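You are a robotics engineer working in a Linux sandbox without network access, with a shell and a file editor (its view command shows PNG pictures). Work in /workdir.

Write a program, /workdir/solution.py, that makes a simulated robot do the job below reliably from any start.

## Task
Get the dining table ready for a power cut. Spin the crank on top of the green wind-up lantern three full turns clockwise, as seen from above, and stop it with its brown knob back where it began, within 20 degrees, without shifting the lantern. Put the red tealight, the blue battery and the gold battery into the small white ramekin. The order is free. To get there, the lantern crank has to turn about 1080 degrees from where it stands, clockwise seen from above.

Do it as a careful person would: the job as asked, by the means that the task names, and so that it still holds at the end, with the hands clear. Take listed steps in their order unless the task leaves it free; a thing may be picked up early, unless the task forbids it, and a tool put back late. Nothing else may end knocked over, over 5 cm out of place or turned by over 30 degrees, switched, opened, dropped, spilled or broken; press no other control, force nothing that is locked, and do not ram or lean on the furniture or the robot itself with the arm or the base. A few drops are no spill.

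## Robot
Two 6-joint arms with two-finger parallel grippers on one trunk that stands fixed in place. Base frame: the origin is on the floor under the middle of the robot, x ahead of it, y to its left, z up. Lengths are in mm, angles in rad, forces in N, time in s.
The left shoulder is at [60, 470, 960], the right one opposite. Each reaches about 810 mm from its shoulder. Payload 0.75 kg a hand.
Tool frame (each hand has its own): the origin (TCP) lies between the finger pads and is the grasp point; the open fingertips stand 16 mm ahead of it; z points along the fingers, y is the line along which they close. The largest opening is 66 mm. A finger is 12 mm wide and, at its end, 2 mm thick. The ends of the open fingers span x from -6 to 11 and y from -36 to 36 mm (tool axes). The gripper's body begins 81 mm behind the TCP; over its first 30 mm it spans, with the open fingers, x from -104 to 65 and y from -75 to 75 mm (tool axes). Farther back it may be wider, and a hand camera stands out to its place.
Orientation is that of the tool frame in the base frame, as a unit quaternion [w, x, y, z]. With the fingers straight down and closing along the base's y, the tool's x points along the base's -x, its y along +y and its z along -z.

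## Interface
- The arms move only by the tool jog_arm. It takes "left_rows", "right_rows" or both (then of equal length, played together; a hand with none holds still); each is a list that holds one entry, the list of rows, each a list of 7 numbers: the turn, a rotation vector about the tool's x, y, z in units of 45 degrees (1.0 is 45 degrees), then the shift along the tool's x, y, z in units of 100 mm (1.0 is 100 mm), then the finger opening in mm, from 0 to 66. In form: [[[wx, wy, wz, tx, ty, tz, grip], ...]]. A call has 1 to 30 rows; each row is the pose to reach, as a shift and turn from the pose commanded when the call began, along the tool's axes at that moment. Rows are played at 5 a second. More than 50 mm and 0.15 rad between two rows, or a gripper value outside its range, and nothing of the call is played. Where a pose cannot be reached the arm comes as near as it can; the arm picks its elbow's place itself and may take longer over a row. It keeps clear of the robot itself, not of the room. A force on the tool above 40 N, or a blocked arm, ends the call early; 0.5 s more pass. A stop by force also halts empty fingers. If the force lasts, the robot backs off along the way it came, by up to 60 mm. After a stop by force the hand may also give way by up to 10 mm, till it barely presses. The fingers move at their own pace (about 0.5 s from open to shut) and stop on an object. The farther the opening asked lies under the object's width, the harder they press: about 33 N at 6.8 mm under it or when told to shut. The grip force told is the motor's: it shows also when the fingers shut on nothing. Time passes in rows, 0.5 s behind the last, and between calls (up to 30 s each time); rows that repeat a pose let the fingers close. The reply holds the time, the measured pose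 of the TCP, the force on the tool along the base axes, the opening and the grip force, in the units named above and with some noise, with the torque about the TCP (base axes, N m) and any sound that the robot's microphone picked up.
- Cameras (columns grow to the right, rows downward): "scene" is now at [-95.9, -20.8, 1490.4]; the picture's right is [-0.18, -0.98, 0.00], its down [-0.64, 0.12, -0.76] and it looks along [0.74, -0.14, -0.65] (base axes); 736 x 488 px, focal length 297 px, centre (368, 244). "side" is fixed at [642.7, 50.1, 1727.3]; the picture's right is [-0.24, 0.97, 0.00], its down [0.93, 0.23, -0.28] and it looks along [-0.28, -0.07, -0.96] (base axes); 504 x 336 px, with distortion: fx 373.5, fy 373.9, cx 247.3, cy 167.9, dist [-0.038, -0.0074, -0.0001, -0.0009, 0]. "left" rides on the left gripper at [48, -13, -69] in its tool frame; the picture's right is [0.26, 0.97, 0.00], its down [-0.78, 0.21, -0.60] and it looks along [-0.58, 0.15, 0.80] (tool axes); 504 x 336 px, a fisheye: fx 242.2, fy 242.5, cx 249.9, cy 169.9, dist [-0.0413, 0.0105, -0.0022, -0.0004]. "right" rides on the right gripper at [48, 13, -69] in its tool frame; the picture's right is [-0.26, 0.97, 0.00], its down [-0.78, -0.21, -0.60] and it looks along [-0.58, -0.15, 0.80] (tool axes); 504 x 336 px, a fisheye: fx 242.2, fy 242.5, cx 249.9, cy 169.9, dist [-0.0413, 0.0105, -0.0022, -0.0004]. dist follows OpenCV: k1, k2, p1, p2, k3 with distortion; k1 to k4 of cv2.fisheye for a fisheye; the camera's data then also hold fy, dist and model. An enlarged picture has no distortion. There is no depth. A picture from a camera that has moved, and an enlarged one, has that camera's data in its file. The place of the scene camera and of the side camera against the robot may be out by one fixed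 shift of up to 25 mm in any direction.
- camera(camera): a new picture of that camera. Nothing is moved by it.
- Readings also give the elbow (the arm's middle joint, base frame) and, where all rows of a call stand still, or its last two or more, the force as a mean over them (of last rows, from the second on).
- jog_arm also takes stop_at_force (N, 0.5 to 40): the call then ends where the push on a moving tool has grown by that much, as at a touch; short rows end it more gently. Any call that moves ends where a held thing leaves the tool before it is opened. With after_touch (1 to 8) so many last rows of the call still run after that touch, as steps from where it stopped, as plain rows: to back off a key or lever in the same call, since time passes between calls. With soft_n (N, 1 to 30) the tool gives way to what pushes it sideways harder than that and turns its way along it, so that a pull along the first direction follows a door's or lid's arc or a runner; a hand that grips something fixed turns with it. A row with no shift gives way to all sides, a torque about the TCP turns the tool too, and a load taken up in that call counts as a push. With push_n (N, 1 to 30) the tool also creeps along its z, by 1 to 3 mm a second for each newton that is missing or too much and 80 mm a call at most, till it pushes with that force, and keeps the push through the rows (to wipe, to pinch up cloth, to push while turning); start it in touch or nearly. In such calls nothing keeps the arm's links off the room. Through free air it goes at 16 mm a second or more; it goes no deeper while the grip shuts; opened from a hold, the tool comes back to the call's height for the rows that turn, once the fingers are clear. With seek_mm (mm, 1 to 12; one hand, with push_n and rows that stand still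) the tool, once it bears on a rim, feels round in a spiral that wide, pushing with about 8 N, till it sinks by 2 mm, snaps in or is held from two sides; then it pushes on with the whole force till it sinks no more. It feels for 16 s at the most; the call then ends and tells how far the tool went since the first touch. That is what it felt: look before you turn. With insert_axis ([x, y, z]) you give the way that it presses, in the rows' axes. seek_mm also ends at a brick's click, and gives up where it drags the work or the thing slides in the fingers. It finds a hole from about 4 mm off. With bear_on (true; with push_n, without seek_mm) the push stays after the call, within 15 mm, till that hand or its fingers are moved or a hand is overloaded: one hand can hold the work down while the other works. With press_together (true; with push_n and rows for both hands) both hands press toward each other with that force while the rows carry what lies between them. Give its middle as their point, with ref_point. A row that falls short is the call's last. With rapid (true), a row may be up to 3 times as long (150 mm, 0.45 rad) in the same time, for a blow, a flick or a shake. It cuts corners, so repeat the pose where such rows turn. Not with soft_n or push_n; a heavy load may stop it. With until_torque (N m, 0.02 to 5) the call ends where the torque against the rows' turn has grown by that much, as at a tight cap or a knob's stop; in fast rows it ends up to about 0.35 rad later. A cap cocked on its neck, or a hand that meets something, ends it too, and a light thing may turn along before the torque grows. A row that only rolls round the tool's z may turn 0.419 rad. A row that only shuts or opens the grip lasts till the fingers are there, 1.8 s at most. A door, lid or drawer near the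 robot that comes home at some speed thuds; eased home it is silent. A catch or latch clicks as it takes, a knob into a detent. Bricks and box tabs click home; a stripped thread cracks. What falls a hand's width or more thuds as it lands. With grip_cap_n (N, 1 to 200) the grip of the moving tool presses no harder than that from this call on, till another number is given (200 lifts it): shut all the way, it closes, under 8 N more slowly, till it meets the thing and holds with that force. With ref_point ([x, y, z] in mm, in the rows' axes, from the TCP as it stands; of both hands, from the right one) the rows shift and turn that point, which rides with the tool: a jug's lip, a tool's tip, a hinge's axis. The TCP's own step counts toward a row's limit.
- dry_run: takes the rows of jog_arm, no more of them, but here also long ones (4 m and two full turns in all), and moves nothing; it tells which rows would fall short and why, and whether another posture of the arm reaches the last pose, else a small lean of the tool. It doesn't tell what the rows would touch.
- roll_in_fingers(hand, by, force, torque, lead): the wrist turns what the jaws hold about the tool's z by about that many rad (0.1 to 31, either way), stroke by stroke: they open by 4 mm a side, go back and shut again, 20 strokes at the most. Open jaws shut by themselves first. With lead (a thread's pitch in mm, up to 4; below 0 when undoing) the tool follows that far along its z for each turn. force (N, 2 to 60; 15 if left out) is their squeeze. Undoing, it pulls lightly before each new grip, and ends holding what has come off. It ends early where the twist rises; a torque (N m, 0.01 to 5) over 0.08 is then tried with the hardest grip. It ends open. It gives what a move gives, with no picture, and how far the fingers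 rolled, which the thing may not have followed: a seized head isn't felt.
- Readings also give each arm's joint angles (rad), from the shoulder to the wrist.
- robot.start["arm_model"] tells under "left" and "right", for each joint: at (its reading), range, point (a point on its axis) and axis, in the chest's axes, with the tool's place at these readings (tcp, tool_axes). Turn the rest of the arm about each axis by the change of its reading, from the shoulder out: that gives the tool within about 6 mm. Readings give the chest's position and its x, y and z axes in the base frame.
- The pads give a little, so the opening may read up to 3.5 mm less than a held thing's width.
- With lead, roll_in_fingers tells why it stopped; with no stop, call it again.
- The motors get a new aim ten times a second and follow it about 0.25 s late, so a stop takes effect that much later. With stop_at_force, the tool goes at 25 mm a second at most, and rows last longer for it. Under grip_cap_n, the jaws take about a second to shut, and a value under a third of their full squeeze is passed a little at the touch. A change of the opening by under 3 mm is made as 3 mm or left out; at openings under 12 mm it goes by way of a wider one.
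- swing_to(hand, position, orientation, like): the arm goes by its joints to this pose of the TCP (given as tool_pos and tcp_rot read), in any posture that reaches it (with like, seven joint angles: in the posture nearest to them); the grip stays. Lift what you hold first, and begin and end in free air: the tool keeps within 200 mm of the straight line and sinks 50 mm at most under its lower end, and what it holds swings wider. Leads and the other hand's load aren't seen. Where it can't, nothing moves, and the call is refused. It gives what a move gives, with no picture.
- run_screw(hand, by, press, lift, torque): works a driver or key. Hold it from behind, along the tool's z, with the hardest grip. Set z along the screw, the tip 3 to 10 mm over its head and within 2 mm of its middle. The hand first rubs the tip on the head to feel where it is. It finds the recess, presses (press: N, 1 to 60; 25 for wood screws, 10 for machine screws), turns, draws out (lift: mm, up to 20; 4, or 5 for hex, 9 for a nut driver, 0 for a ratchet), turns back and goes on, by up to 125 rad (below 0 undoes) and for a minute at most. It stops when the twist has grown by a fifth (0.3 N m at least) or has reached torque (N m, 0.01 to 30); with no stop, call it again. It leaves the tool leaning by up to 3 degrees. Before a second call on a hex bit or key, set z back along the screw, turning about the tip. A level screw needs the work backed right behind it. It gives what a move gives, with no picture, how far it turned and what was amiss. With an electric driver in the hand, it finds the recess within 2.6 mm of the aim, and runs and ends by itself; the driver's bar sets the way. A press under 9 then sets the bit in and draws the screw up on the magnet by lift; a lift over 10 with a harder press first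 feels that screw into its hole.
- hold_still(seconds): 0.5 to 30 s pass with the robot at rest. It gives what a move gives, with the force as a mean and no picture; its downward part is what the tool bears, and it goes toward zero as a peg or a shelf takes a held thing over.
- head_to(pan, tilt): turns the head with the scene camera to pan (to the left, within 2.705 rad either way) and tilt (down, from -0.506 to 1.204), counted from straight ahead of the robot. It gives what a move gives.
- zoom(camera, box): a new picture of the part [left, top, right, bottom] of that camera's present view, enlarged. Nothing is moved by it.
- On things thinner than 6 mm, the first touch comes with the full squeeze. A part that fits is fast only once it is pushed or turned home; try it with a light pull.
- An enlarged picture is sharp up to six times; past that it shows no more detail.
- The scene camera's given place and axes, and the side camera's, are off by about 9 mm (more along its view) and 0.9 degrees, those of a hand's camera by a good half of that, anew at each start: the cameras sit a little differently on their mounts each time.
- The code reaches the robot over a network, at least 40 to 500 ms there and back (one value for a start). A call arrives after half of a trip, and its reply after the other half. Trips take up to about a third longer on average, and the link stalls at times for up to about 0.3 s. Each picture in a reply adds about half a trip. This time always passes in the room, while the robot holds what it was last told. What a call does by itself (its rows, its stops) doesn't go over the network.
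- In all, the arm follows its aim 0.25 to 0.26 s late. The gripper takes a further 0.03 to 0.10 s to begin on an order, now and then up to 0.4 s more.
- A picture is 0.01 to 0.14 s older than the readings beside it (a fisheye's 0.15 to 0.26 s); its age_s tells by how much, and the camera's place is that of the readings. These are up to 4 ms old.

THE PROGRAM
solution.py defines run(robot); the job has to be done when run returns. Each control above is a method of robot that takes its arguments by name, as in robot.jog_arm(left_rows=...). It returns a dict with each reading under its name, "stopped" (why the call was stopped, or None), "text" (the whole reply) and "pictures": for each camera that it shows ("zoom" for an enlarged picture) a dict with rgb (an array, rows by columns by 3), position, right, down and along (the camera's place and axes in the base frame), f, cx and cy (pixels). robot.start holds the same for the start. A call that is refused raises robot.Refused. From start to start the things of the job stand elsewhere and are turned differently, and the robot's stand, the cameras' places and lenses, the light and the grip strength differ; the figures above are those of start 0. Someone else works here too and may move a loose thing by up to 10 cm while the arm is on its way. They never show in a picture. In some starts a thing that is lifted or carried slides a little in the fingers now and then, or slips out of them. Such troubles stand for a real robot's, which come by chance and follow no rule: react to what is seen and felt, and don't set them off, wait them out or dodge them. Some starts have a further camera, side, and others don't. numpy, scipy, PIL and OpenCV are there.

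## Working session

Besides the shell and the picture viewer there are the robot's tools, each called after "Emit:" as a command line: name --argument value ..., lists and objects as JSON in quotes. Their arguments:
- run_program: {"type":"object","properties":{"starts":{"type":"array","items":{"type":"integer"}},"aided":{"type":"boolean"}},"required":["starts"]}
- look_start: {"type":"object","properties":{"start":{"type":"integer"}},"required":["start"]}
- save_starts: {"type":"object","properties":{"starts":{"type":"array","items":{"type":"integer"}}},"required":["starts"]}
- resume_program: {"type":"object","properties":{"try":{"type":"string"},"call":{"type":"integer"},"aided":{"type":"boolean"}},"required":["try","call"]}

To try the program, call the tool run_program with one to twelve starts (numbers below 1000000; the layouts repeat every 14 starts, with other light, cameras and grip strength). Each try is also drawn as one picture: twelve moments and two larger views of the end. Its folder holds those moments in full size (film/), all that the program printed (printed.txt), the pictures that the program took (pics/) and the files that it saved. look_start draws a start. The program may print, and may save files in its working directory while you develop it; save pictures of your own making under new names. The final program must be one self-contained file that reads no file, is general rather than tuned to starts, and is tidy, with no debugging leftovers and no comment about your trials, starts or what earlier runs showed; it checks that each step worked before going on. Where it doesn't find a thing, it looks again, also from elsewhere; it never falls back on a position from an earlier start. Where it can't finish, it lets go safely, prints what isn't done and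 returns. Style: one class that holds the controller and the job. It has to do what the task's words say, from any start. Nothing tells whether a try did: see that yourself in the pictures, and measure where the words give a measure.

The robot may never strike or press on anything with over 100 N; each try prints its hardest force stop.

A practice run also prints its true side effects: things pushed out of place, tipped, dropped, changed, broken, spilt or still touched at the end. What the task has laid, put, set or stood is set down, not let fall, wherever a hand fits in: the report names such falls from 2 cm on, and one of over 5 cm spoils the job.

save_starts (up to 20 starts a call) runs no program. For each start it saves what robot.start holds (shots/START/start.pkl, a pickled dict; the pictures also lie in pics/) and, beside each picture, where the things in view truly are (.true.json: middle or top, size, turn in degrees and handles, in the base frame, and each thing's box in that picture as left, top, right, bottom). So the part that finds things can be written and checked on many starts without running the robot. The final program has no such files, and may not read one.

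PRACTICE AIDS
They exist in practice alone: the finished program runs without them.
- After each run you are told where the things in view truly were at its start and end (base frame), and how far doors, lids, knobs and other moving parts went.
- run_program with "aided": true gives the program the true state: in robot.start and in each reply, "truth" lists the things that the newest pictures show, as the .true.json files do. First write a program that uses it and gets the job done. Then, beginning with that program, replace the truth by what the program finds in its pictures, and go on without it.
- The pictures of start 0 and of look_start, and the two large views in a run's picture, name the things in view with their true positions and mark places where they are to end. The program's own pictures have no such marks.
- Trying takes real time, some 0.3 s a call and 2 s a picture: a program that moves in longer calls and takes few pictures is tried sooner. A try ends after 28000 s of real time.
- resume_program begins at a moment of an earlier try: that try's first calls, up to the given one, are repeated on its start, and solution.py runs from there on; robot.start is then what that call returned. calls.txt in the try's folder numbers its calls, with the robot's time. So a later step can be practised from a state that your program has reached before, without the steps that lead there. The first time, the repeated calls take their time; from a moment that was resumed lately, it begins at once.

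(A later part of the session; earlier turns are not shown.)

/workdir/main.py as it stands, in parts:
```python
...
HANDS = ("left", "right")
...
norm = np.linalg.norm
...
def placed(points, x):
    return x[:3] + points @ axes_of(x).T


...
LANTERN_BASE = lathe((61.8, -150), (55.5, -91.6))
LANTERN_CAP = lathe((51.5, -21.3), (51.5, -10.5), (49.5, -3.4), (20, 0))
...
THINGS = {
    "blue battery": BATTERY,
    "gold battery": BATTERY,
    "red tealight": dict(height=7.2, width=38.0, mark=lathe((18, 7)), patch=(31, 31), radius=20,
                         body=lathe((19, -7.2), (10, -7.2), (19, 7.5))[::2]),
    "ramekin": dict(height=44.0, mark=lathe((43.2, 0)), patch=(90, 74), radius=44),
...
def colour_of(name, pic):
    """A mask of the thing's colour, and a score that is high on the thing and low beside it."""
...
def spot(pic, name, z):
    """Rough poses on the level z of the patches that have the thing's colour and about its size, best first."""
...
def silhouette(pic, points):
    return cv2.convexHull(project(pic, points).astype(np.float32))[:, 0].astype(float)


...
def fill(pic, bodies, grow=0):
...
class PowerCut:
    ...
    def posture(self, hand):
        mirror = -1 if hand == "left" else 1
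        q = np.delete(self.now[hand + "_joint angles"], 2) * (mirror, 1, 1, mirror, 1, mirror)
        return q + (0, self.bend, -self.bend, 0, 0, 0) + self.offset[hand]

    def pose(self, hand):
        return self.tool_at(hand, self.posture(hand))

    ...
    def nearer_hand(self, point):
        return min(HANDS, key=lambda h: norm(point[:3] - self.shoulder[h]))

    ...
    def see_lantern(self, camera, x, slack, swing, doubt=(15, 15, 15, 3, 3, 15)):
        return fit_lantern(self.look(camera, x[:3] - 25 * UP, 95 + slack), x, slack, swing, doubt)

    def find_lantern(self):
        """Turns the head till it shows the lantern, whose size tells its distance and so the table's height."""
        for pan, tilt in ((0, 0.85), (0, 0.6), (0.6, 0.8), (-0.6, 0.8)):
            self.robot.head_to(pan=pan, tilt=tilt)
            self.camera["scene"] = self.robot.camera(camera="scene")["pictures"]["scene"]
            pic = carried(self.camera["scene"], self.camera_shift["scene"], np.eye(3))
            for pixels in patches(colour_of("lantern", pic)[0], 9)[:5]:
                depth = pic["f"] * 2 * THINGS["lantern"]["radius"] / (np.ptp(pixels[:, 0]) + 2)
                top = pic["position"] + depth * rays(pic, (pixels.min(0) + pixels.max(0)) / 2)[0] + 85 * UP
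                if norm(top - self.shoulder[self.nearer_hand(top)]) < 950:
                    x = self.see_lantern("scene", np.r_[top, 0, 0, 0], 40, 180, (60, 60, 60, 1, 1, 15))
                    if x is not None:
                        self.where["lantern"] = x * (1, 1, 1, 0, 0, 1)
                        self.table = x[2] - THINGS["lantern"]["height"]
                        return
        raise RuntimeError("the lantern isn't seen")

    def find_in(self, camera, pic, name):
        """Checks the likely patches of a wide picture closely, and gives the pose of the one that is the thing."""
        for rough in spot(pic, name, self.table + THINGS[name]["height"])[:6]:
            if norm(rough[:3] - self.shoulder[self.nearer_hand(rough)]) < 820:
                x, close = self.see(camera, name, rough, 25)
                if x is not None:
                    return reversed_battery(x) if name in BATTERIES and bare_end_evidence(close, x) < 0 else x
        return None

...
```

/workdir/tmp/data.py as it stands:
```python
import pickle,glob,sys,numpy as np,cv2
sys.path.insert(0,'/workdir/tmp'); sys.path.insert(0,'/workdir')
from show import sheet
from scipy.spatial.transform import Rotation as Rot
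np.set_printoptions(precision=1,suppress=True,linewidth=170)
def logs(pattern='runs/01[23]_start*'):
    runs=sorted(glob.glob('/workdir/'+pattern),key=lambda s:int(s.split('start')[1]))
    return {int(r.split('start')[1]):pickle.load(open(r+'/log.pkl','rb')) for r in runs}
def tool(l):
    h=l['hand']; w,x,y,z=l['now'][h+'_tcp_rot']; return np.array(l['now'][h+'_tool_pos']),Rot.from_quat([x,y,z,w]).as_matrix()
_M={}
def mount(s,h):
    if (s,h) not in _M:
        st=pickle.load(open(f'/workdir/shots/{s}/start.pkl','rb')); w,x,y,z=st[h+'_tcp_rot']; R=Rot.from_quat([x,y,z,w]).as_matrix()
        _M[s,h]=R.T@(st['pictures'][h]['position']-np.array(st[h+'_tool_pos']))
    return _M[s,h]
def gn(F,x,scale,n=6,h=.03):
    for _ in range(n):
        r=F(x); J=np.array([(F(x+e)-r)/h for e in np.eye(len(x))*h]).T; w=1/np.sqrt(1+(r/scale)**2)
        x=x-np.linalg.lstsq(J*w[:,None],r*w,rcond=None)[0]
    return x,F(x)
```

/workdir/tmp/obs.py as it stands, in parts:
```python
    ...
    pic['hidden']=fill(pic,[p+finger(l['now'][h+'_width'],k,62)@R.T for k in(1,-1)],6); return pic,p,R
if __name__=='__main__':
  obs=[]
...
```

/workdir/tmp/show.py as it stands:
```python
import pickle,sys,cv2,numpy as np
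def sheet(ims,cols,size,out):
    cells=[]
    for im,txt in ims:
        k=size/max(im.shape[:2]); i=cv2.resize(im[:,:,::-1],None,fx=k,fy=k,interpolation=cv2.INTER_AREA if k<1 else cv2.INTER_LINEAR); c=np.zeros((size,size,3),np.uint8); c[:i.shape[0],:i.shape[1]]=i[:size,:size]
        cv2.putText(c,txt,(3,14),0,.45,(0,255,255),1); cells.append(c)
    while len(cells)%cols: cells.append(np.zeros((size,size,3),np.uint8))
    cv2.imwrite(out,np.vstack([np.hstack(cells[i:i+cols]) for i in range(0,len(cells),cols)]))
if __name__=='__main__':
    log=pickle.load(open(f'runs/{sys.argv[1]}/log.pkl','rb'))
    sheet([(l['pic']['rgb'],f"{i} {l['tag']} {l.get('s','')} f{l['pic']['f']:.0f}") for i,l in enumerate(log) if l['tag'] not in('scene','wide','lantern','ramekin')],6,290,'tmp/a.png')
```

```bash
        tips = finger(THINGS[name]["width"] + 4, 1, 0)
        lowest = (np.vstack([tips, tips * (1, -1, 1)]) - (2, 0, 16)) @ R[2]
        return np.array([2, 0, 16 + (THINGS[name]["height"] - 0.5 + lowest.min()) / R[2, 2]])

    def plan_grasp(self, hand, name, x):
        """The cost and the orientation of the best grasp. It leans about as the arm will have to at the ramekin."""
        far = norm((self.where["ramekin"] - np.r_[self.shoulder[hand], 0, 0, 0])[:2])
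        lean = np.arcsin(np.clip((far - 575) / self.links[2], 0, 0.5)) * (0.4 if name in BATTERIES else 0.9)
        yaws, rolls = ((x[5], x[5] + 180), range(-28, 29, 4)) if name in BATTERIES else (range(0, 360, 10), (-7, 0, 7))
        best = np.inf, None
        for R, pitch, roll in tool_frames(yaws, range(-45, 46, 5), rolls):
            cost = 30 * (pitch - lean) ** 2 + 80 * roll ** 2
            postures = [self.joints(hand, x[:3] - s * R[:, 2], R, 588) for s in (9, 50, 95)] if cost < best[0] else [None]
            if any(q is None for q in postures):
                continue
            gap = min(self.clearance(hand, q, apart_from=name) for q in postures)
            stretch = norm(x[:3] - (self.links[2] + 9) * R[:, 2] - self.shoulder[hand])
            cost += 0.4 * postures[0][5] ** 2 + 0.03 * max(22 - gap, 0) ** 2 + 0.15 * max(stretch - 570, 0)
            if gap > 2 and cost < best[0]:
                best = cost, R
        return best

    def close_in(self, hand, name, x):
        """Brings the open fingers to just above the thing, following it if it is moved. Gives its pose and the tool's."""
        near, evidence = False, 0
        for _ in range(8):
            if near:
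                self.move(hand, x[:3] - R @ (2, 0, 38), R)
            else:
                R = self.plan_grasp(hand, name, x)[1]
                if R is None:
                    raise RuntimeError(f"the {hand} hand finds no grasp on the {name}")
                self.travel(hand, self.joints(hand, x[:3] - 95 * R[:, 2], R))
            seen, pic = self.see_near(hand, name, x, 12 if near else 30)
            twist = wrapped(seen[5] - x[5], 180) if name in BATTERIES else 0
            if name in BATTERIES and abs(wrapped(seen[5] - x[5])) > 90:
                seen = reversed_battery(seen)
            moved = norm(seen[:3] - x[:3]) > (10 if near else 25) or abs(twist) > 15
            if name in BATTERIES:
                evidence = bare_end_evidence(pic, seen) + (0 if moved else evidence)
                if evidence < 0:
                    seen, evidence = reversed_battery(seen), -evidence
            level = seen[2] + np.clip(0.4 * (self.table_for[hand] + THINGS[name]["height"] - seen[2]), -2.5, 2.5)
            x = self.where[name] = np.r_[on_level(pic, project(pic, seen[:3]), level)[0], 0, 0, seen[5]]
            R = rot_z(np.radians(twist)) @ R
            if near and not moved:
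                return x, R
            near = not moved
        raise RuntimeError(f"the {name} doesn't stay in its place")

    def holds(self, hand, name):
        return -5 < self.now[hand + "_width"] - THINGS[name]["width"] < 3

    def pick(self, hand, name, x):
        self.set_grip(hand, THINGS[name]["width"] + 15)
        x, R = self.close_in(hand, name, x)
        middle = self.grasp_point(name, R)
        p = x[:3] - R @ middle
        self.move(hand, p - 14 * R[:, 2], R, within=2)
        self.move(hand, p, R, step=5, within=2.5)
        self.set_grip(hand, 0)
        if not self.holds(hand, name):
            self.set_grip(hand, THINGS[name]["width"] + 15)
            raise RuntimeError(f"the fingers missed the {name}")
        self.held = dict(hand=hand, name=name, middle=middle, axes=R.T @ axes_of(x), source=(p, R))
        del self.where[name]
        self.move(hand, p + 64 * unit(UP - R[:, 2]), R)

    def check_load(self, hand):
        """Makes sure that the thing is still held, and sees how it sits in the fingers."""
        held = self.held
        pic = self.look_at_fingers(hand, 48)
        if not self.holds(hand, held["name"]):
            raise RuntimeError(f"the {held['name']} has slipped")
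        mark = THINGS[held["name"]]["mark"] @ held["axes"].T
        x = fit_mark(pic, held["name"], mark, np.r_[held["middle"], 0, 0, 0], (6, 0.5, 2, 1, 5, 1))
        if x is not None:
            held.update(middle=x[:3], axes=axes_of(x) @ held["axes"])

    def ramekin_relief(self):
        """The heights, from the rim, that hand and load must stay above: a 1 mm grid about the ramekin's middle."""
        grid = np.stack(np.mgrid[-100:101, -100:101], -1)
        relief = np.interp(norm(grid, axis=-1) + 3, (RAMEKIN_FLOOR - 1, RAMEKIN_MOUTH), (-RAMEKIN_DEPTH, 2))
        for name, x in self.contents.items():
            along, across = np.moveaxis(np.abs((grid - x[:2]) @ rot_z(np.radians(x[5]))[:2, :2]), -1, 0)
            if name in BATTERIES:
                covered, top = (along < 26) & (across < 7.3), np.sqrt(np.maximum(7.3 ** 2 - across ** 2, 0))
            else:
                covered, top = np.hypot(along, across) < 20, 7.5
            relief = np.where(covered, np.maximum(relief, x[2] + top), relief)
        return relief

    def plan_release(self, hand):
        """The pose of the tool that brings the load lowest into the ramekin, level and clear of the wall."""
        name, middle, axes = (self.held[k] for k in ("name", "middle", "axes"))
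        rim, relief, now = self.where["ramekin"][:3], self.ramekin_relief(), self.posture(hand)
        points = np.vstack([self.load(), finger_points(THINGS[name]["width"] + 6)]) - middle
        spots = np.array([s for s in itertools.product(range(-15, 16, 3), repeat=2) if norm(s) < 16])
        best = np.inf, None, None
        for R, pitch, roll in tool_frames(range(0, 360, 10), range(-35, 41, 5), range(-28, 29, 7)):
            slope = np.degrees(abs(np.arcsin(R[2] @ axes[:, 0])) if name in BATTERIES
                               else np.arccos(min(R[2] @ axes[:, 2], 1)))
            q = self.joints(hand, rim - 25 * UP - R @ middle, R, 582) if slope < 30 else None
            if q is None:
                continue
            around = points @ R.T
            cells = np.clip(np.round(spots[:, None] + around[:, :2]).astype(int) + 100, 0, 200)
            heights = (relief[cells[..., 0], cells[..., 1]] - around[:, 2]).max(1) + 2
            if name in BATTERIES and not self.contents:
                # The first battery goes to one side, to leave room for the second.
                off_place = np.abs(spots @ unit(np.cross(UP, R @ axes[:, 0]))[:2]) - 9
            else:
                off_place = 0.5 * norm(spots, axis=1)
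            costs = heights + 0.1 * off_place ** 2 + 0.02 * slope ** 2 + 4 * (pitch ** 2 + roll ** 2)
            costs += 1.5 * norm((q - now)[3:])
            k = costs.argmin()
            if costs[k] < best[0]:
                cost = costs[k] + 0.03 * max(25 - self.clearance(hand, q, apart_from="ramekin"), 0) ** 2
                if cost < best[0]:
                    best = cost, rim + np.r_[spots[k], heights[k]] - R @ middle, R
        if best[1] is None:
            raise RuntimeError(f"the {hand} hand doesn't reach into the ramekin")
        return best[1:]

    def above_rim(self, p, R):
        """The place on the way to a release from which the load clears the rim."""
        way = unit(UP - R[:, 2])
        lowest = p[2] + (np.vstack([self.load(), finger_points(self.grip[self.held["hand"]])]) @ R[2]).min()
        return p + way * (self.where["ramekin"][2] + 18 - lowest) / way[2]

    def place(self, hand, name):
        p, R = self.plan_release(hand)
        for _ in range(4):
            above, turned = self.above_rim(p, R), R
            self.travel(hand, self.joints(hand, above, R))
            self.see_ramekin(hand)
            self.check_load(hand)
            p, R = self.plan_release(hand)
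            if norm(self.above_rim(p, R) - self.pose(hand)[0]) < 25 and norm(rotvec(R.T @ turned)) < 0.4:
                break
        else:
            raise RuntimeError("the ramekin doesn't stay in its place")
        above = self.above_rim(p, R)
        self.move(hand, above, R, within=2)
        self.move(hand, p, R, step=6, within=3)
        length = R @ self.held["axes"][:, 0]
        laid = np.r_[p + R @ self.held["middle"], 0, 0, np.degrees(np.arctan2(length[1], length[0]))]
        self.let_go()
        self.move(hand, above, R, step=8)
        return laid

    def let_go(self):
        held, self.held = self.held, None
        self.set_grip(held["hand"], THINGS[held["name"]]["width"] + 6)

    def inspect(self, hand, name, expected):
        """Looks into the ramekin, makes sure that the thing is there, and notes how the contents lie."""
        self.set_grip(hand, CRANK_OPENING)
        expected = expected - np.r_[self.where["ramekin"][:3], 0, 0, 0]
        self.hover(hand, self.where["ramekin"][:3], 75)
        rim = np.r_[self.see_ramekin(hand)[:3], 0, 0, 0]
        floor = THINGS[name]["height"] - RAMEKIN_DEPTH
        expected[2] = floor if name in BATTERIES else expected[2]
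        for other, x in {**self.contents, name: expected}.items():
            seen, pic = self.see(hand, other, rim + x, 25)
            if seen is not None and self.in_ramekin(seen):
                ways = (seen, reversed_battery(seen)) if other in BATTERIES else (seen,)
                x = min(ways, key=lambda way: norm((way - rim)[:2])) - rim
                self.contents[other] = np.r_[x[:2], max(x[2], floor), x[3:]]
            elif other == name:
                shown = colour_of(name, pic)[0] & fill(pic, [placed(lathe((RAMEKIN_MOUTH, 0)), rim)])
                if shown.sum() < 100 * pixels_per_mm(pic, (rim + x)[:3]) ** 2:
                    raise RuntimeError(f"the {name} doesn't show in the ramekin")
                self.contents[name] = x

    def put_away(self, name):
        x = self.locate(name)
        if self.in_ramekin(x):
            hand = self.nearer_hand(x)
            del self.where[name]
        else:
            hand = min(HANDS, key=lambda h: self.plan_grasp(h, name, x)[0])
            self.pick(hand, name, x)
            x = self.place(hand, name)
        self.inspect(hand, name, x)
        self.park(hand)

    # ------------------------------------------------------------ winding the lantern

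    def knob_posture(self, hand, x, stance, rise=0.0):
        """A stance is the knob's angle, the hand's yaw, and the knob's place ahead of and left of the fingertips."""
        angle, yaw, ahead, left = stance
        heading = np.radians(self.bearing(hand, x) + yaw)
        knob = placed(np.array([CRANK, 0, 46 + rise]), np.r_[x[:3], 0, 0, angle])
        return self.level_posture(hand, knob - rot_z(heading) @ (ahead, left, 0), heading)

    def stance(self, hand, x, angle, side, press):
        """The stance nearest to that of STROKES which the arm reaches, with the finger that far into the knob."""
        def made(yaw, ahead):
            beside = np.sqrt(KNOB_RADIUS ** 2 - ahead ** 2) if ahead > 0 else KNOB_RADIUS + 0.085 * ahead
            left = beside - CRANK_OPENING / 2 - press * np.cos(np.radians(yaw)) ** 2
            return np.array([angle, side * yaw, ahead, side * left])

        def reached(yaw, ahead):
            q = self.knob_posture(hand, x, made(yaw, ahead))
            return q is not None and q[2] > 0.6

        course = wrapped(side * (angle - 90 - self.bearing(hand, x)) - 90) + 90
        courses, yaws, aheads = STROKES[side]
        wanted, ahead = np.interp(course, courses, yaws), np.interp(course, courses, aheads)
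        while ahead < -4 and not reached(0, ahead):
            ahead += 1
        if reached(wanted, ahead):
            return made(wanted, ahead)
        yaw = 0.0
        for step in wanted / 2 ** np.arange(1, 8):
            if reached(yaw + step, ahead):
                yaw += step
        return made(yaw, ahead)

    def stroke(self, hand, x, side, rest, end):
        """Pushes the knob round to the angle end with the inside of one finger. Gives the new stance of rest."""
        def between(a, b, rise):
            n = int(np.abs((b - a) / (6, 4, 6, 9)).max()) + 1
            return [self.knob_posture(hand, x, s, rise) for s in np.linspace(a, b, n + 1)[1:]]

        angles = np.linspace(x[5] + 2, end, int(abs(x[5] + 2 - end) / 6) + 2)
        pushes = [self.stance(hand, x, angle, side, 4) for angle in angles]
        behind, off = self.stance(hand, x, x[5] + 8, side, -8), self.stance(hand, x, end, side, -14)
        after = np.array([end, -12, -6, 0])
        # The finger sinks a little as it pushes, so that its friction presses the lantern down.
        path = [self.knob_posture(hand, x, s, rise) for s, rise in zip(pushes, np.linspace(5, -2, len(pushes)))]
        self.follow(hand, between(rest, behind, 5) + path + between(pushes[-1], off, -2) + between(off, after, -2))
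        return after

    def measure_lantern(self, hand):
        """Views the lantern from three sides, which also calibrates the arm for the postures of the winding."""
        x = self.where["lantern"]
        for k, (yaw, back, up) in enumerate(((15, 110, 85), (35, 50, 90), (-35, 50, 90))):
            heading = np.radians(self.bearing(hand, x) + yaw)
            self.travel(hand, self.level_posture(hand, x[:3] + rot_z(heading) @ (-back, 0, up), heading))
            seen = self.see_lantern(hand, x, 25 if k else 45, 40 if k else 180)
            if seen is None:
                raise RuntimeError(f"the {hand} hand doesn't see the lantern")
            x = self.where["lantern"] = self.calibrate_arm(hand, seen, same_place=k > 0)
        if self.knob is None:
            self.knob, self.knob_goal = x[5], x[5] - WINDING
        self.knob += wrapped(x[5] - self.knob)
        return np.r_[x[:5], self.knob]

    def wind(self):
        self.find_lantern()
        hand = self.nearer_hand(self.where["lantern"])
        self.set_grip(hand, CRANK_OPENING)
        x = self.measure_lantern(hand)
        rest = np.array([x[5], 15, -10, 0])
        self.travel(hand, self.knob_posture(hand, x, rest, 45))
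        self.follow(hand, [self.knob_posture(hand, x, rest, rise) for rise in (36, 27, 18, 9, 2)])
        last = {side: self.knob_goal + 5 for side in STROKES}      # aimed short at first, then by what is missing
        for _ in range(16):
            if x[5] < self.knob_goal + 6:
                break
            phase = (self.bearing(hand, x) + 180 - x[5]) % 360      # 0 with the knob nearest to the shoulder
            side = -1 if 80 <= phase < 260 else 1
            end = max(x[5] - ((98 if side > 0 else 278) - phase) % 360, last[side])
            self.knob = (x[5] + end) / 2
            rest = self.stroke(hand, x, side, rest, end)
            seen = self.see_lantern(hand, np.r_[x[:5], end], 0, 45, (6, 6, 1.5, 0.3, 0.3, 15))
            if seen is None or abs(seen[5] - end) > 30:
                raise RuntimeError("the knob didn't follow the finger")
            x = np.r_[(x[:2] + seen[:2]) / 2, x[2:5], seen[5]]
            self.knob = x[5]
            if end == last[side]:
                last[side] -= x[5] - self.knob_goal
        self.follow(hand, [self.knob_posture(hand, x, rest, rise) for rise in (9, 18, 27, 36, 45)])
        self.withdraw(hand)
        self.wound = abs(self.knob - self.knob_goal) < 17
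        if self.knob > self.knob_goal and not self.wound:
            raise RuntimeError("the crank is short of its three turns")

    # ------------------------------------------------------------ the job

    def prepare(self):
        """Finds the lantern and the ramekin, and brings both arms and the head's camera to agree on the ramekin."""
        for hand in HANDS:
            self.take_control(hand)
            self.park(hand)
        self.find_lantern()
        before = self.locate("ramekin")
        by_hand = []
        for hand in HANDS:
            self.set_grip(hand, CRANK_OPENING)
            self.hover(hand, self.where["ramekin"][:3], 85 + 15 * self.tries)
            self.calibrate_camera(hand)
            by_hand.append(self.see_ramekin(hand, 45)[:3])
            self.park(hand)
        after = self.locate("ramekin")
        if norm(after[:3] - before[:3]) > 10:
            raise RuntimeError("the ramekin has been moved")
        shift = np.mean(by_hand, 0) - after[:3]
        self.camera_shift["scene"] += shift
        self.table += shift[2]
        for x in self.where.values():
            x[:3] += shift

    def recover(self):
        """Sets down what is held where it came from, and parks the arms."""
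        for hand in HANDS:
            self.take_control(hand)
        held = self.held
        if held and self.now[held["hand"] + "_width"] < 6:
            self.held = None
        elif held:
            hand, (p, R) = held["hand"], held["source"]
            self.travel(hand, self.joints(hand, p + 64 * unit(UP - R[:, 2]), R))
            self.move(hand, p + 2 * UP, R)
            self.let_go()
            self.move(hand, p - 50 * R[:, 2], R)
        for hand in HANDS:
            self.withdraw(hand)

    def attempt(self, step, *arguments):
        """Tries a step a few times, clearing up after each failure. Tells whether it worked."""
        for self.tries in range(5):
            try:
                step(*arguments)
                return True
            except (RuntimeError, self.robot.Refused) as trouble:
                print("Trouble:", trouble)
            for _ in range(3):
                try:
                    self.recover()
                    break
                except (RuntimeError, self.robot.Refused) as trouble:
                    print("Trouble while clearing up:", trouble)
            else:
                break
        return False

    def fill_order(self):
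        """The batteries go below the tealight, and first the one whose arm has to stretch farther to the ramekin."""
        def stretch(name):
            hand = self.nearer_hand(self.where.get(name, self.where["ramekin"]))
            return norm(self.where["ramekin"][:3] - self.shoulder[hand])

        return sorted(BATTERIES, key=stretch, reverse=True) + ["red tealight"]

    def check_table(self):
        """Puts away once more whatever is found lying outside the ramekin."""
        self.survey(("ramekin",) + LOOSE)
        for name in LOOSE:
            if name in self.where and "ramekin" in self.where and not self.in_ramekin(self.where[name]):
                self.contents.pop(name, None)
                self.put_away(name)

    def run(self):
        if self.attempt(self.prepare):
            for name in self.fill_order():
                self.attempt(self.put_away, name)
            self.attempt(self.wind)
            self.attempt(self.check_table)
        undone = [f"the {name} isn't in the ramekin" for name in LOOSE if name not in self.contents]
        undone += [] if self.wound else ["the crank doesn't stand at three full turns"]
        print("Not done: " + "; ".join(undone) if undone else "Done.")


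def run(robot):
    PowerCut(robot).run()
E
python3 -m py_compile main.py && wc main.py
cat > tmp/t1.py <<'E'
import sys; sys.path.insert(0,'/workdir/tmp'); sys.path.insert(0,'/workdir')
from data import *
import main as M, time
L=logs(); ims=[]
for s in L:
    T=L[s][0]['T']; A=np.array([t for t in T if t['name']=='lantern crank'][0]['pivot'])
    pic=dict(L[s][0]['pic']); out=[]
    for pixels in M.patches(M.colour_of("lantern", pic)[0], 9)[:5]:
        depth = pic["f"] * 124 / (np.ptp(pixels[:, 0]) + 2)
        top = pic["position"] + depth * M.rays(pic, (pixels.min(0) + pixels.max(0)) / 2)[0] + 85 * M.UP
        out.append(top)
    pic=dict([l for l in L[s] if l['tag']=='lantern'][0]['pic']); pic['hidden']=np.zeros(pic['rgb'].shape[:2],bool)
    x=M.fit_lantern(pic,np.r_[out[0],0,0,0],40,180,(60,60,60,1,1,15))
    print(s,len(out),out[0]-A,None if x is None else x-np.r_[A,0,0,0])
    pic=dict([l for l in L[s] if l['tag']=='wide'][0]['pic']); pic['hidden']=np.zeros(pic['rgb'].shape[:2],bool); table=x[2]-146; sh=x[:3]-A
    o=''
    for name in ('ramekin',)+M.LOOSE:
        c=M.spot(pic,name,table+M.THINGS[name]['height']); tn={'ramekin':'ramekin','red tealight':'tealight'}.get(name,'rechargeable battery')
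        e=[min((c0[:2]-sh[:2]-t['centre'][:2] for t in T if t['name']==tn),key=np.linalg.norm).astype(int).tolist() for c0 in c]
        o+=f' {name[:3]}{e}'.replace(', ',',')
    print('   ',o)
E
python3 tmp/t1.py
```

```text
 1082  6974 54770 main.py
1 5 [ 131.8 -629.8  430.7] NoneTraceback (most recent call last):
  File "/workdir/tmp/t1.py", line 15, in <module>
    pic=dict([l for l in L[s] if l['tag']=='wide'][0]['pic']); pic['hidden']=np.zeros(pic['rgb'].shape[:2],bool); table=x[2]-146; sh=x[:3]-A
                                                                                                                        ~^^^
TypeError: 'NoneType' object is not subscriptable
```

```bash
cd /workdir && python3 - <<'E'
s=open('tmp/t1.py').read()
s=s.replace("        out.append(top)","        if min(np.linalg.norm(top-(60,k*470,960)) for k in (1,-1))<950: out.append(top); rank=len(pixels)")
open('tmp/t1.py','w').write(s)
E
python3 tmp/t1.py
```

```text
1 3 [ 131.8 -629.8  430.7] NoneTraceback (most recent call last):
  File "/workdir/tmp/t1.py", line 15, in <module>
    pic=dict([l for l in L[s] if l['tag']=='wide'][0]['pic']); pic['hidden']=np.zeros(pic['rgb'].shape[:2],bool); table=x[2]-146; sh=x[:3]-A
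                                                                                                                        ~^^^
TypeError: 'NoneType' object is not subscriptable
```

```bash
cd /workdir && cat > tmp/t0.py <<'E'
import sys; sys.path.insert(0,'/workdir/tmp'); sys.path.insert(0,'/workdir')
from data import *
import main as M
L=logs(); ims=[]
for s in (1,2):
    pic=L[s][0]['pic']; m=M.colour_of('lantern',pic)[0]; im=pic['rgb'].copy(); im[m]=(255,0,255); ims.append((im,str(s)))
sheet(ims,2,736,'tmp/a.png'); i=cv2.imread('tmp/a.png'); cv2.imwrite('tmp/a.png',i[:490])
E
python3 tmp/t0.py
```

```text
(no output)
```

View /workdir/tmp/a.png

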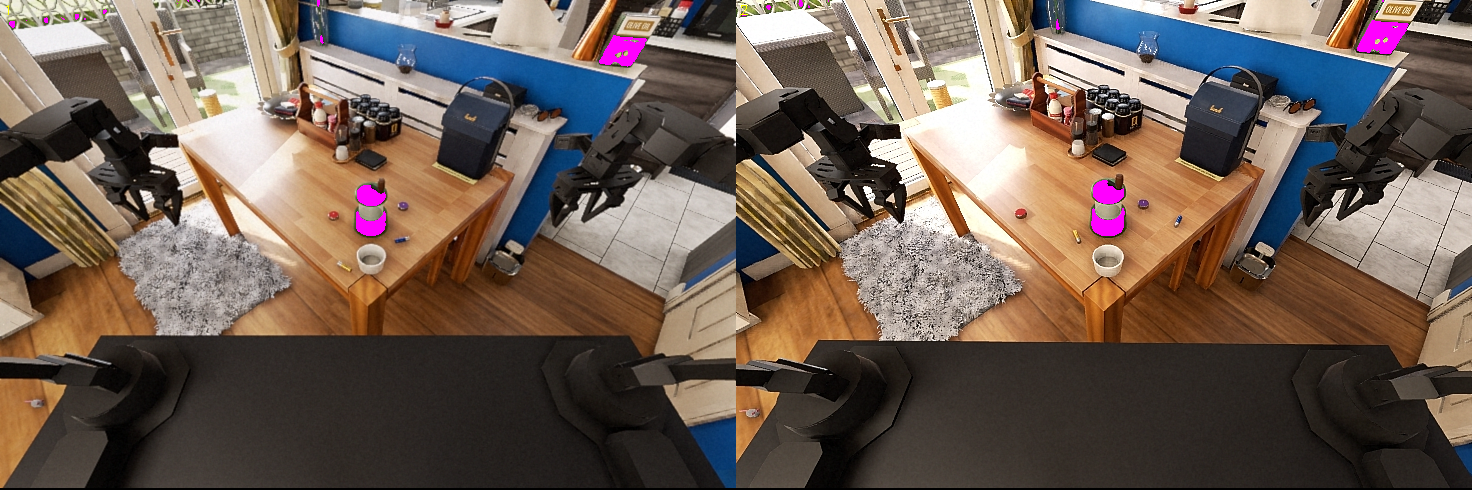

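```bash
cd /workdir && python3 - <<'E'
s=open('main.py').read()
s=s.replace("""/ (np.ptp(pixels[:, 0]) + 2)""","""/ (np.ptp(pixels[:, 0]) + 4)""")
s=s.replace("""                if norm(top - self.shoulder[self.nearer_hand(top)]) < 950:
""","""                offset = top - self.shoulder[self.nearer_hand(top)]
                if norm(offset) < 1000 and offset[2] < 200:
""")
open('main.py','w').write(s)
s=open('tmp/t1.py').read()
s=s.replace("<950:","<1000 and top[2]<1160:").replace("+ 2)","+ 4)")
open('tmp/t1.py','w').write(s)
E
python3 tmp/t1.py
```

```text
1 2 [  53.2    4.8 -103. ] [   3.3    4.     2.4    0.4    0.1 -133.6]
     ram[[181,3],[-16,0],[294,24],[561,123]] blu[[-11,14],[-19,-325]] gol[[-7,2],[149,392],[-164,-265],[-170,-279],[442,231]] red[[1,3]]
2 2 [ 22.6   3.3 -69.2] [   2.4    1.8    4.7    0.1    0.3 -134.1]
     ram[[177,4],[-15,2],[291,21],[558,118]] blu[[-5,-3]] gol[[-1,4],[-224,-82]] red[[3,4]]
3 1 [ 27.   -2.3 -22.2] [  -5.7   -1.1    3.8   -0.1    0.5 -133.2]
     ram[[179,0],[-15,0],[288,19],[552,123]] blu[[-20,-4]] gol[[-6,-1],[-171,-138],[-182,-109],[97,-59]] red[[0,3]]
5 1 [ 78.9  -6.6 -69.2] [  11.2  -10.6   -9.     0.4    0.4 -134.5]
     ram[[178,5],[-16,2],[288,29],[555,117],[478,-544]] blu[[-12,15],[-48,-226]] gol[[-1,20],[434,-46],[-244,-203]] red[[2,3],[691,-166]]
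6 1 [ 68.6  -2.7 -45.7] [  18.6   -1.3   -6.7    0.5   -0.5 -133.7]
     ram[[180,0],[-15,2],[296,20],[569,122]] blu[[-3,0]] gol[[-1,7],[-313,116],[-301,87]] red[[4,3],[577,-232]]
7 1 [ 90.6   2.9 -51.5] [  23.3    0.     3.     0.    -0.7 -134.3]
     ram[[178,6],[-15,0],[289,28],[569,120]] blu[[-5,-1]] gol[[-20,7],[-113,-254]] red[[4,1]]
8 1 [ 34.5 -15.2 -38.5] [   2.9  -13.6  -13.4    0.2    0.1 -134.6]
     ram[[709,-312],[-15,5],[562,116]] blu[[-9,1]] gol[[0,6],[-247,-130]] red[[4,3]]
9 2 [ 24.7  21.8 -78.4] [  -6.2   15.2    4.7   -0.1   -0.  -133.2]
     ram[[-13,-3],[181,1],[559,124]] blu[[0,-2]] gol[[-4,0]] red[[-1,2]]
10 1 [39.8 15.2 -1.5] [  17.6   13.7    9.4    0.6   -0.6 -132.9]
     ram[[181,6],[-17,2],[296,12],[567,127]] blu[[-18,-6]] gol[[-7,0],[491,211],[-134,-102]] red[[3,4]]
11 1 [ 58.5   2.4 -50.2] [ -10.     0.6    5.9    0.3   -0.3 -133.6]
     ram[[-16,1],[173,3],[290,21],[566,122]] blu[[-6,0]] gol[[-1,3],[-161,-214],[-232,-92],[427,28]] red[[1,3]]
12 1 [-7.7 -4.8 26.2] [ -14.6   -4.9   23.6    0.7   -0.3 -134. ]
     ram[[-14,5],[180,3],[294,9],[568,121]] blu[[-18,-8]] gol[[-16,14],[-226,-186]] red[[5,5]]
13 2 [ 77.4  16.  -94.7] [  30.6   15.     2.2    0.    -1.  -133.3]
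     ram[[183,3],[-16,0],[298,26],[510,-555],[577,125]] blu[[-6,13]] gol[[-14,15],[488,294],[416,333]] red[[5,4]]
```

```bash
cd /workdir && python3 - <<'E'
s=open('main.py').read()
s=s.replace("""                if norm(offset) < 1000 and offset[2] < 200:
                    x = self.see_lantern("scene", np.r_[top, 0, 0, 0], 40, 180, (60, 60, 60, 1, 1, 15))
                    if x is not None:
                        self.where["lantern"] = x * (1, 1, 1, 0, 0, 1)
                        self.table = x[2] - THINGS["lantern"]["height"]
                        return
""","""                if norm(offset) > 1000 or offset[2] > 200:
                    continue
                x = self.see_lantern("scene", np.r_[top, 0, 0, 0], 70, 180, (60, 60, 60, 1, 1, 15))
                if x is not None:
                    self.where["lantern"] = x * (1, 1, 1, 0, 0, 1)
                    self.table = x[2] - THINGS["lantern"]["height"]
                    return
""")
s=s.replace("""        for rough in spot(pic, name, self.table + THINGS[name]["height"])[:6]:
""","""        lantern = placed(np.vstack([LANTERN_BASE, LANTERN_CAP]), self.where["lantern"])
        pic = dict(pic, hidden=pic["hidden"] | fill(pic, [lantern]))
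        for rough in spot(pic, name, self.table + THINGS[name]["height"])[:6]:
""")
open('main.py','w').write(s)
E
cat > dev.py <<'E'


# ======== development hooks
import pickle, time
np.set_printoptions(precision=1, suppress=True, linewidth=200)
LOG = []; _fit = fit; _fit_mark = fit_mark
def I(v): return str(np.round(np.asarray(v, float)).astype(int).tolist()).replace(' ', '')
def fit(pic, parts, x, *a, **k):
    y, m = _fit(pic, parts, x, *a, **k)
    LOG[-1]['fits'].append(dict(x0=np.array(x, float), x=y, m=m, parts=[p for p, _ in parts], cam={k: pic[k] for k in ('position', 'right', 'down', 'along')}, hidden=np.packbits(pic['hidden'])))
    return y, m
def fit_mark(pic, name, *a):
    y = _fit_mark(pic, name, *a); LOG[-1]['fits'][-1].update(name=name, ok=y is not None); return y
class Dev(PowerCut):
    def look(self, camera, centre, radius):
        import inspect as _i
        pic = super().look(camera, centre, radius)
        LOG.append(dict(pic=dict(pic, hidden=None), cam=camera, fits=[], by='<'.join(f.function for f in _i.stack()[1:5]), t=self.now['time_s'], truth=self.now.get('truth'),
                        q=self.posture(camera) if camera in HANDS else None, pose=self.pose(camera) if camera in HANDS else None, width=self.now.get(camera + '_width')))
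        return pic
    def prepare(self):
        super().prepare(); print('shift', I(self.camera_shift['scene']), 'table', I([self.table, *self.table_for.values()]), 'mnt', I(self.camera_shift['left']), I(self.camera_shift['right']))
    def close_in(self, hand, name, x):
        n = len(LOG); y, R = super().close_in(hand, name, x)
        print(name[:4], hand[0], 'd', I((y - x)[:3]), 'looks', len(LOG) - n, 'tilt', I(np.degrees(np.arcsin(R[2, :2]))), end=' '); return y, R
    def let_go(self):
        h = self.held['hand']; p, R = self.pose(h); m = p + R @ self.held['middle'] - self.where['ramekin'][:3]
        print('w%.0f' % self.now[h + '_width'], 'mid', I(self.held['middle']), 'rel', I(m + (0, 0, 32.8)), 'tilt', I(np.degrees(np.arcsin(R[2, :2]))), end=' '); super().let_go()
    def inspect(self, hand, name, x):
        super().inspect(hand, name, x); print('in', *[I(v[[0, 1, 2, 5]] + (0, 0, 32.8, 0)) for v in self.contents.values()])
    def stroke(self, hand, x, side, rest, end):
        print(f'({self.knob_goal + 1080 - x[5]:.0f})>{self.knob_goal + 1080 - end:.0f}', end=''); return super().stroke(hand, x, side, rest, end)
    def wind(self):
        super().wind(); print(f'({self.knob_goal + 1080 - self.knob:.0f})')
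def run(robot):
    try: Dev(robot).run()
    finally: pickle.dump(LOG, open('log.pkl', 'wb'))
E
cat > mk.sh <<'E'
#!/bin/bash
cd /workdir && cat main.py dev.py > solution.py && python3 -m py_compile solution.py && echo built
E
chmod +x mk.sh; ./mk.sh
```

```text
built
```

Emit:
run_program --starts '[2]' --aided true

```text
start 2: the program ran to its end; ended at 356 s after 192 calls; force stops 0; side effects: none; picture: runs/025_start2/film.png
truly, at the start (base frame, mm): lantern crank middle [586.0, -36.0, 944.0], turned to 0.0 degrees (shut 0.0, open 360.0); tealight middle [650.0, 275.0, 767.0], turned 149.0 degrees; ramekin top [438.0, -14.0, 764.0], turned -135.0 degrees; rechargeable battery middle [617.0, -240.0, 767.0], turned 154.0 degrees; rechargeable battery middle [545.0, 81.0, 767.0], turned -158.0 degrees; ramekin middle [438.0, -14.0, 783.0], turned -135.0 degrees; wind-up lantern middle [608.0, -14.0, 835.0], turned -135.0 degrees
truly, at the end (base frame, mm): lantern crank middle [585.0, -35.0, 944.0], turned to 1082.8 degrees (shut 0.0, open 360.0); tealight middle [442.0, -19.0, 785.0], turned 109.0 degrees; ramekin top [438.0, -14.0, 764.0], turned -135.0 degrees; rechargeable battery middle [441.0, 0.0, 771.0], turned 173.0 degrees; rechargeable battery middle [437.0, -22.0, 771.0], turned 179.0 degrees
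truly, parts that move: lantern crank turns from 0 (shut) to 360 (open) degrees: 0 at the start, 0 to 1082.8 on the way, 1082.8 at the end; lunch bag flap turns from 0 (shut) to 140 (open) degrees: -0 at the start, -0 to -0 on the way, -0 at the end; wallet flap turns from 0 (shut) to 175 (open) degrees: -0 at the start, -0 to -0 on the way, -0 at the end; salt mill top turns from 0 (shut) to 360 (open) degrees: 0 at the start, 0 to 0 on the way, 0 at the end
shift [1,-10,-9] table [759,760,759] mnt [4,3,3] [-4,-2,3]
gold l d [-2,-3,1] looks 2 tilt [-9,-20] w13 mid [2,0,14] rel [0,-5,0] tilt [-10,-7] in [1,-8,0,-180]
blue r d [7,5,-1] looks 2 tilt [-5,4] w13 mid [1,-1,11] rel [4,7,13] tilt [-15,7] in [1,-7,0,-182] [2,13,2,173]
red  l d [0,-5,1] looks 2 tilt [-15,0] w36 mid [5,1,10] rel [2,-5,16] tilt [-15,0] in [1,-7,0,-182] [7,13,0,172] [4,-6,11,36]
(0)>104(106)>284(283)>464(468)>644(644)>824(834)>1004(1003)>1075(1072)>1083(1085)
Done.
```

```bash
cd /workdir && cat > tmp/fits.py <<'E'
import sys,glob; sys.path.insert(0,'/workdir/tmp'); sys.path.insert(0,'/workdir')
from data import *
import main as M
def draw(l,i):
    im=l['pic']['rgb'].copy(); txt=f"{i} {l['cam'][0]} {l['t']:.0f}s"
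    fits=l['fits'][-1:] if 'lantern' in l['by'].split('<')[0] else l['fits']
    for f in fits:
        pic=dict(l['pic'],**f['cam']); col=(0,255,0) if f.get('ok',True) else (255,0,255)
        for p in f['parts']: cv2.polylines(im,[(np.clip(M.silhouette(pic,M.placed(p,f['x'])),-3000,3000)*16).astype(np.int32)],True,col,2 if im.shape[0]>600 else 1,cv2.LINE_AA,4)
        txt+=' '+f.get('name','')[:4]+str(np.round(f['m'].ravel()*10).astype(int).tolist()).replace(', ',' ')
    return im,txt
def load(r): return pickle.load(open(glob.glob(f'/workdir/runs/{r}')[-1]+'/log.pkl','rb'))
if __name__=='__main__':
    log=load(sys.argv[1]); sel=eval(sys.argv[2]) if len(sys.argv)>2 else range(len(log))
    cols=int(sys.argv[3]) if len(sys.argv)>3 else 8
    print(len(log)); sheet([draw(log[i],i) for i in sel if i<len(log)],cols,min(1840//cols,500),'/workdir/tmp/a.png')
E
python3 tmp/fits.py 025_start2 "range(0,100)" 9
```

```text
65
```

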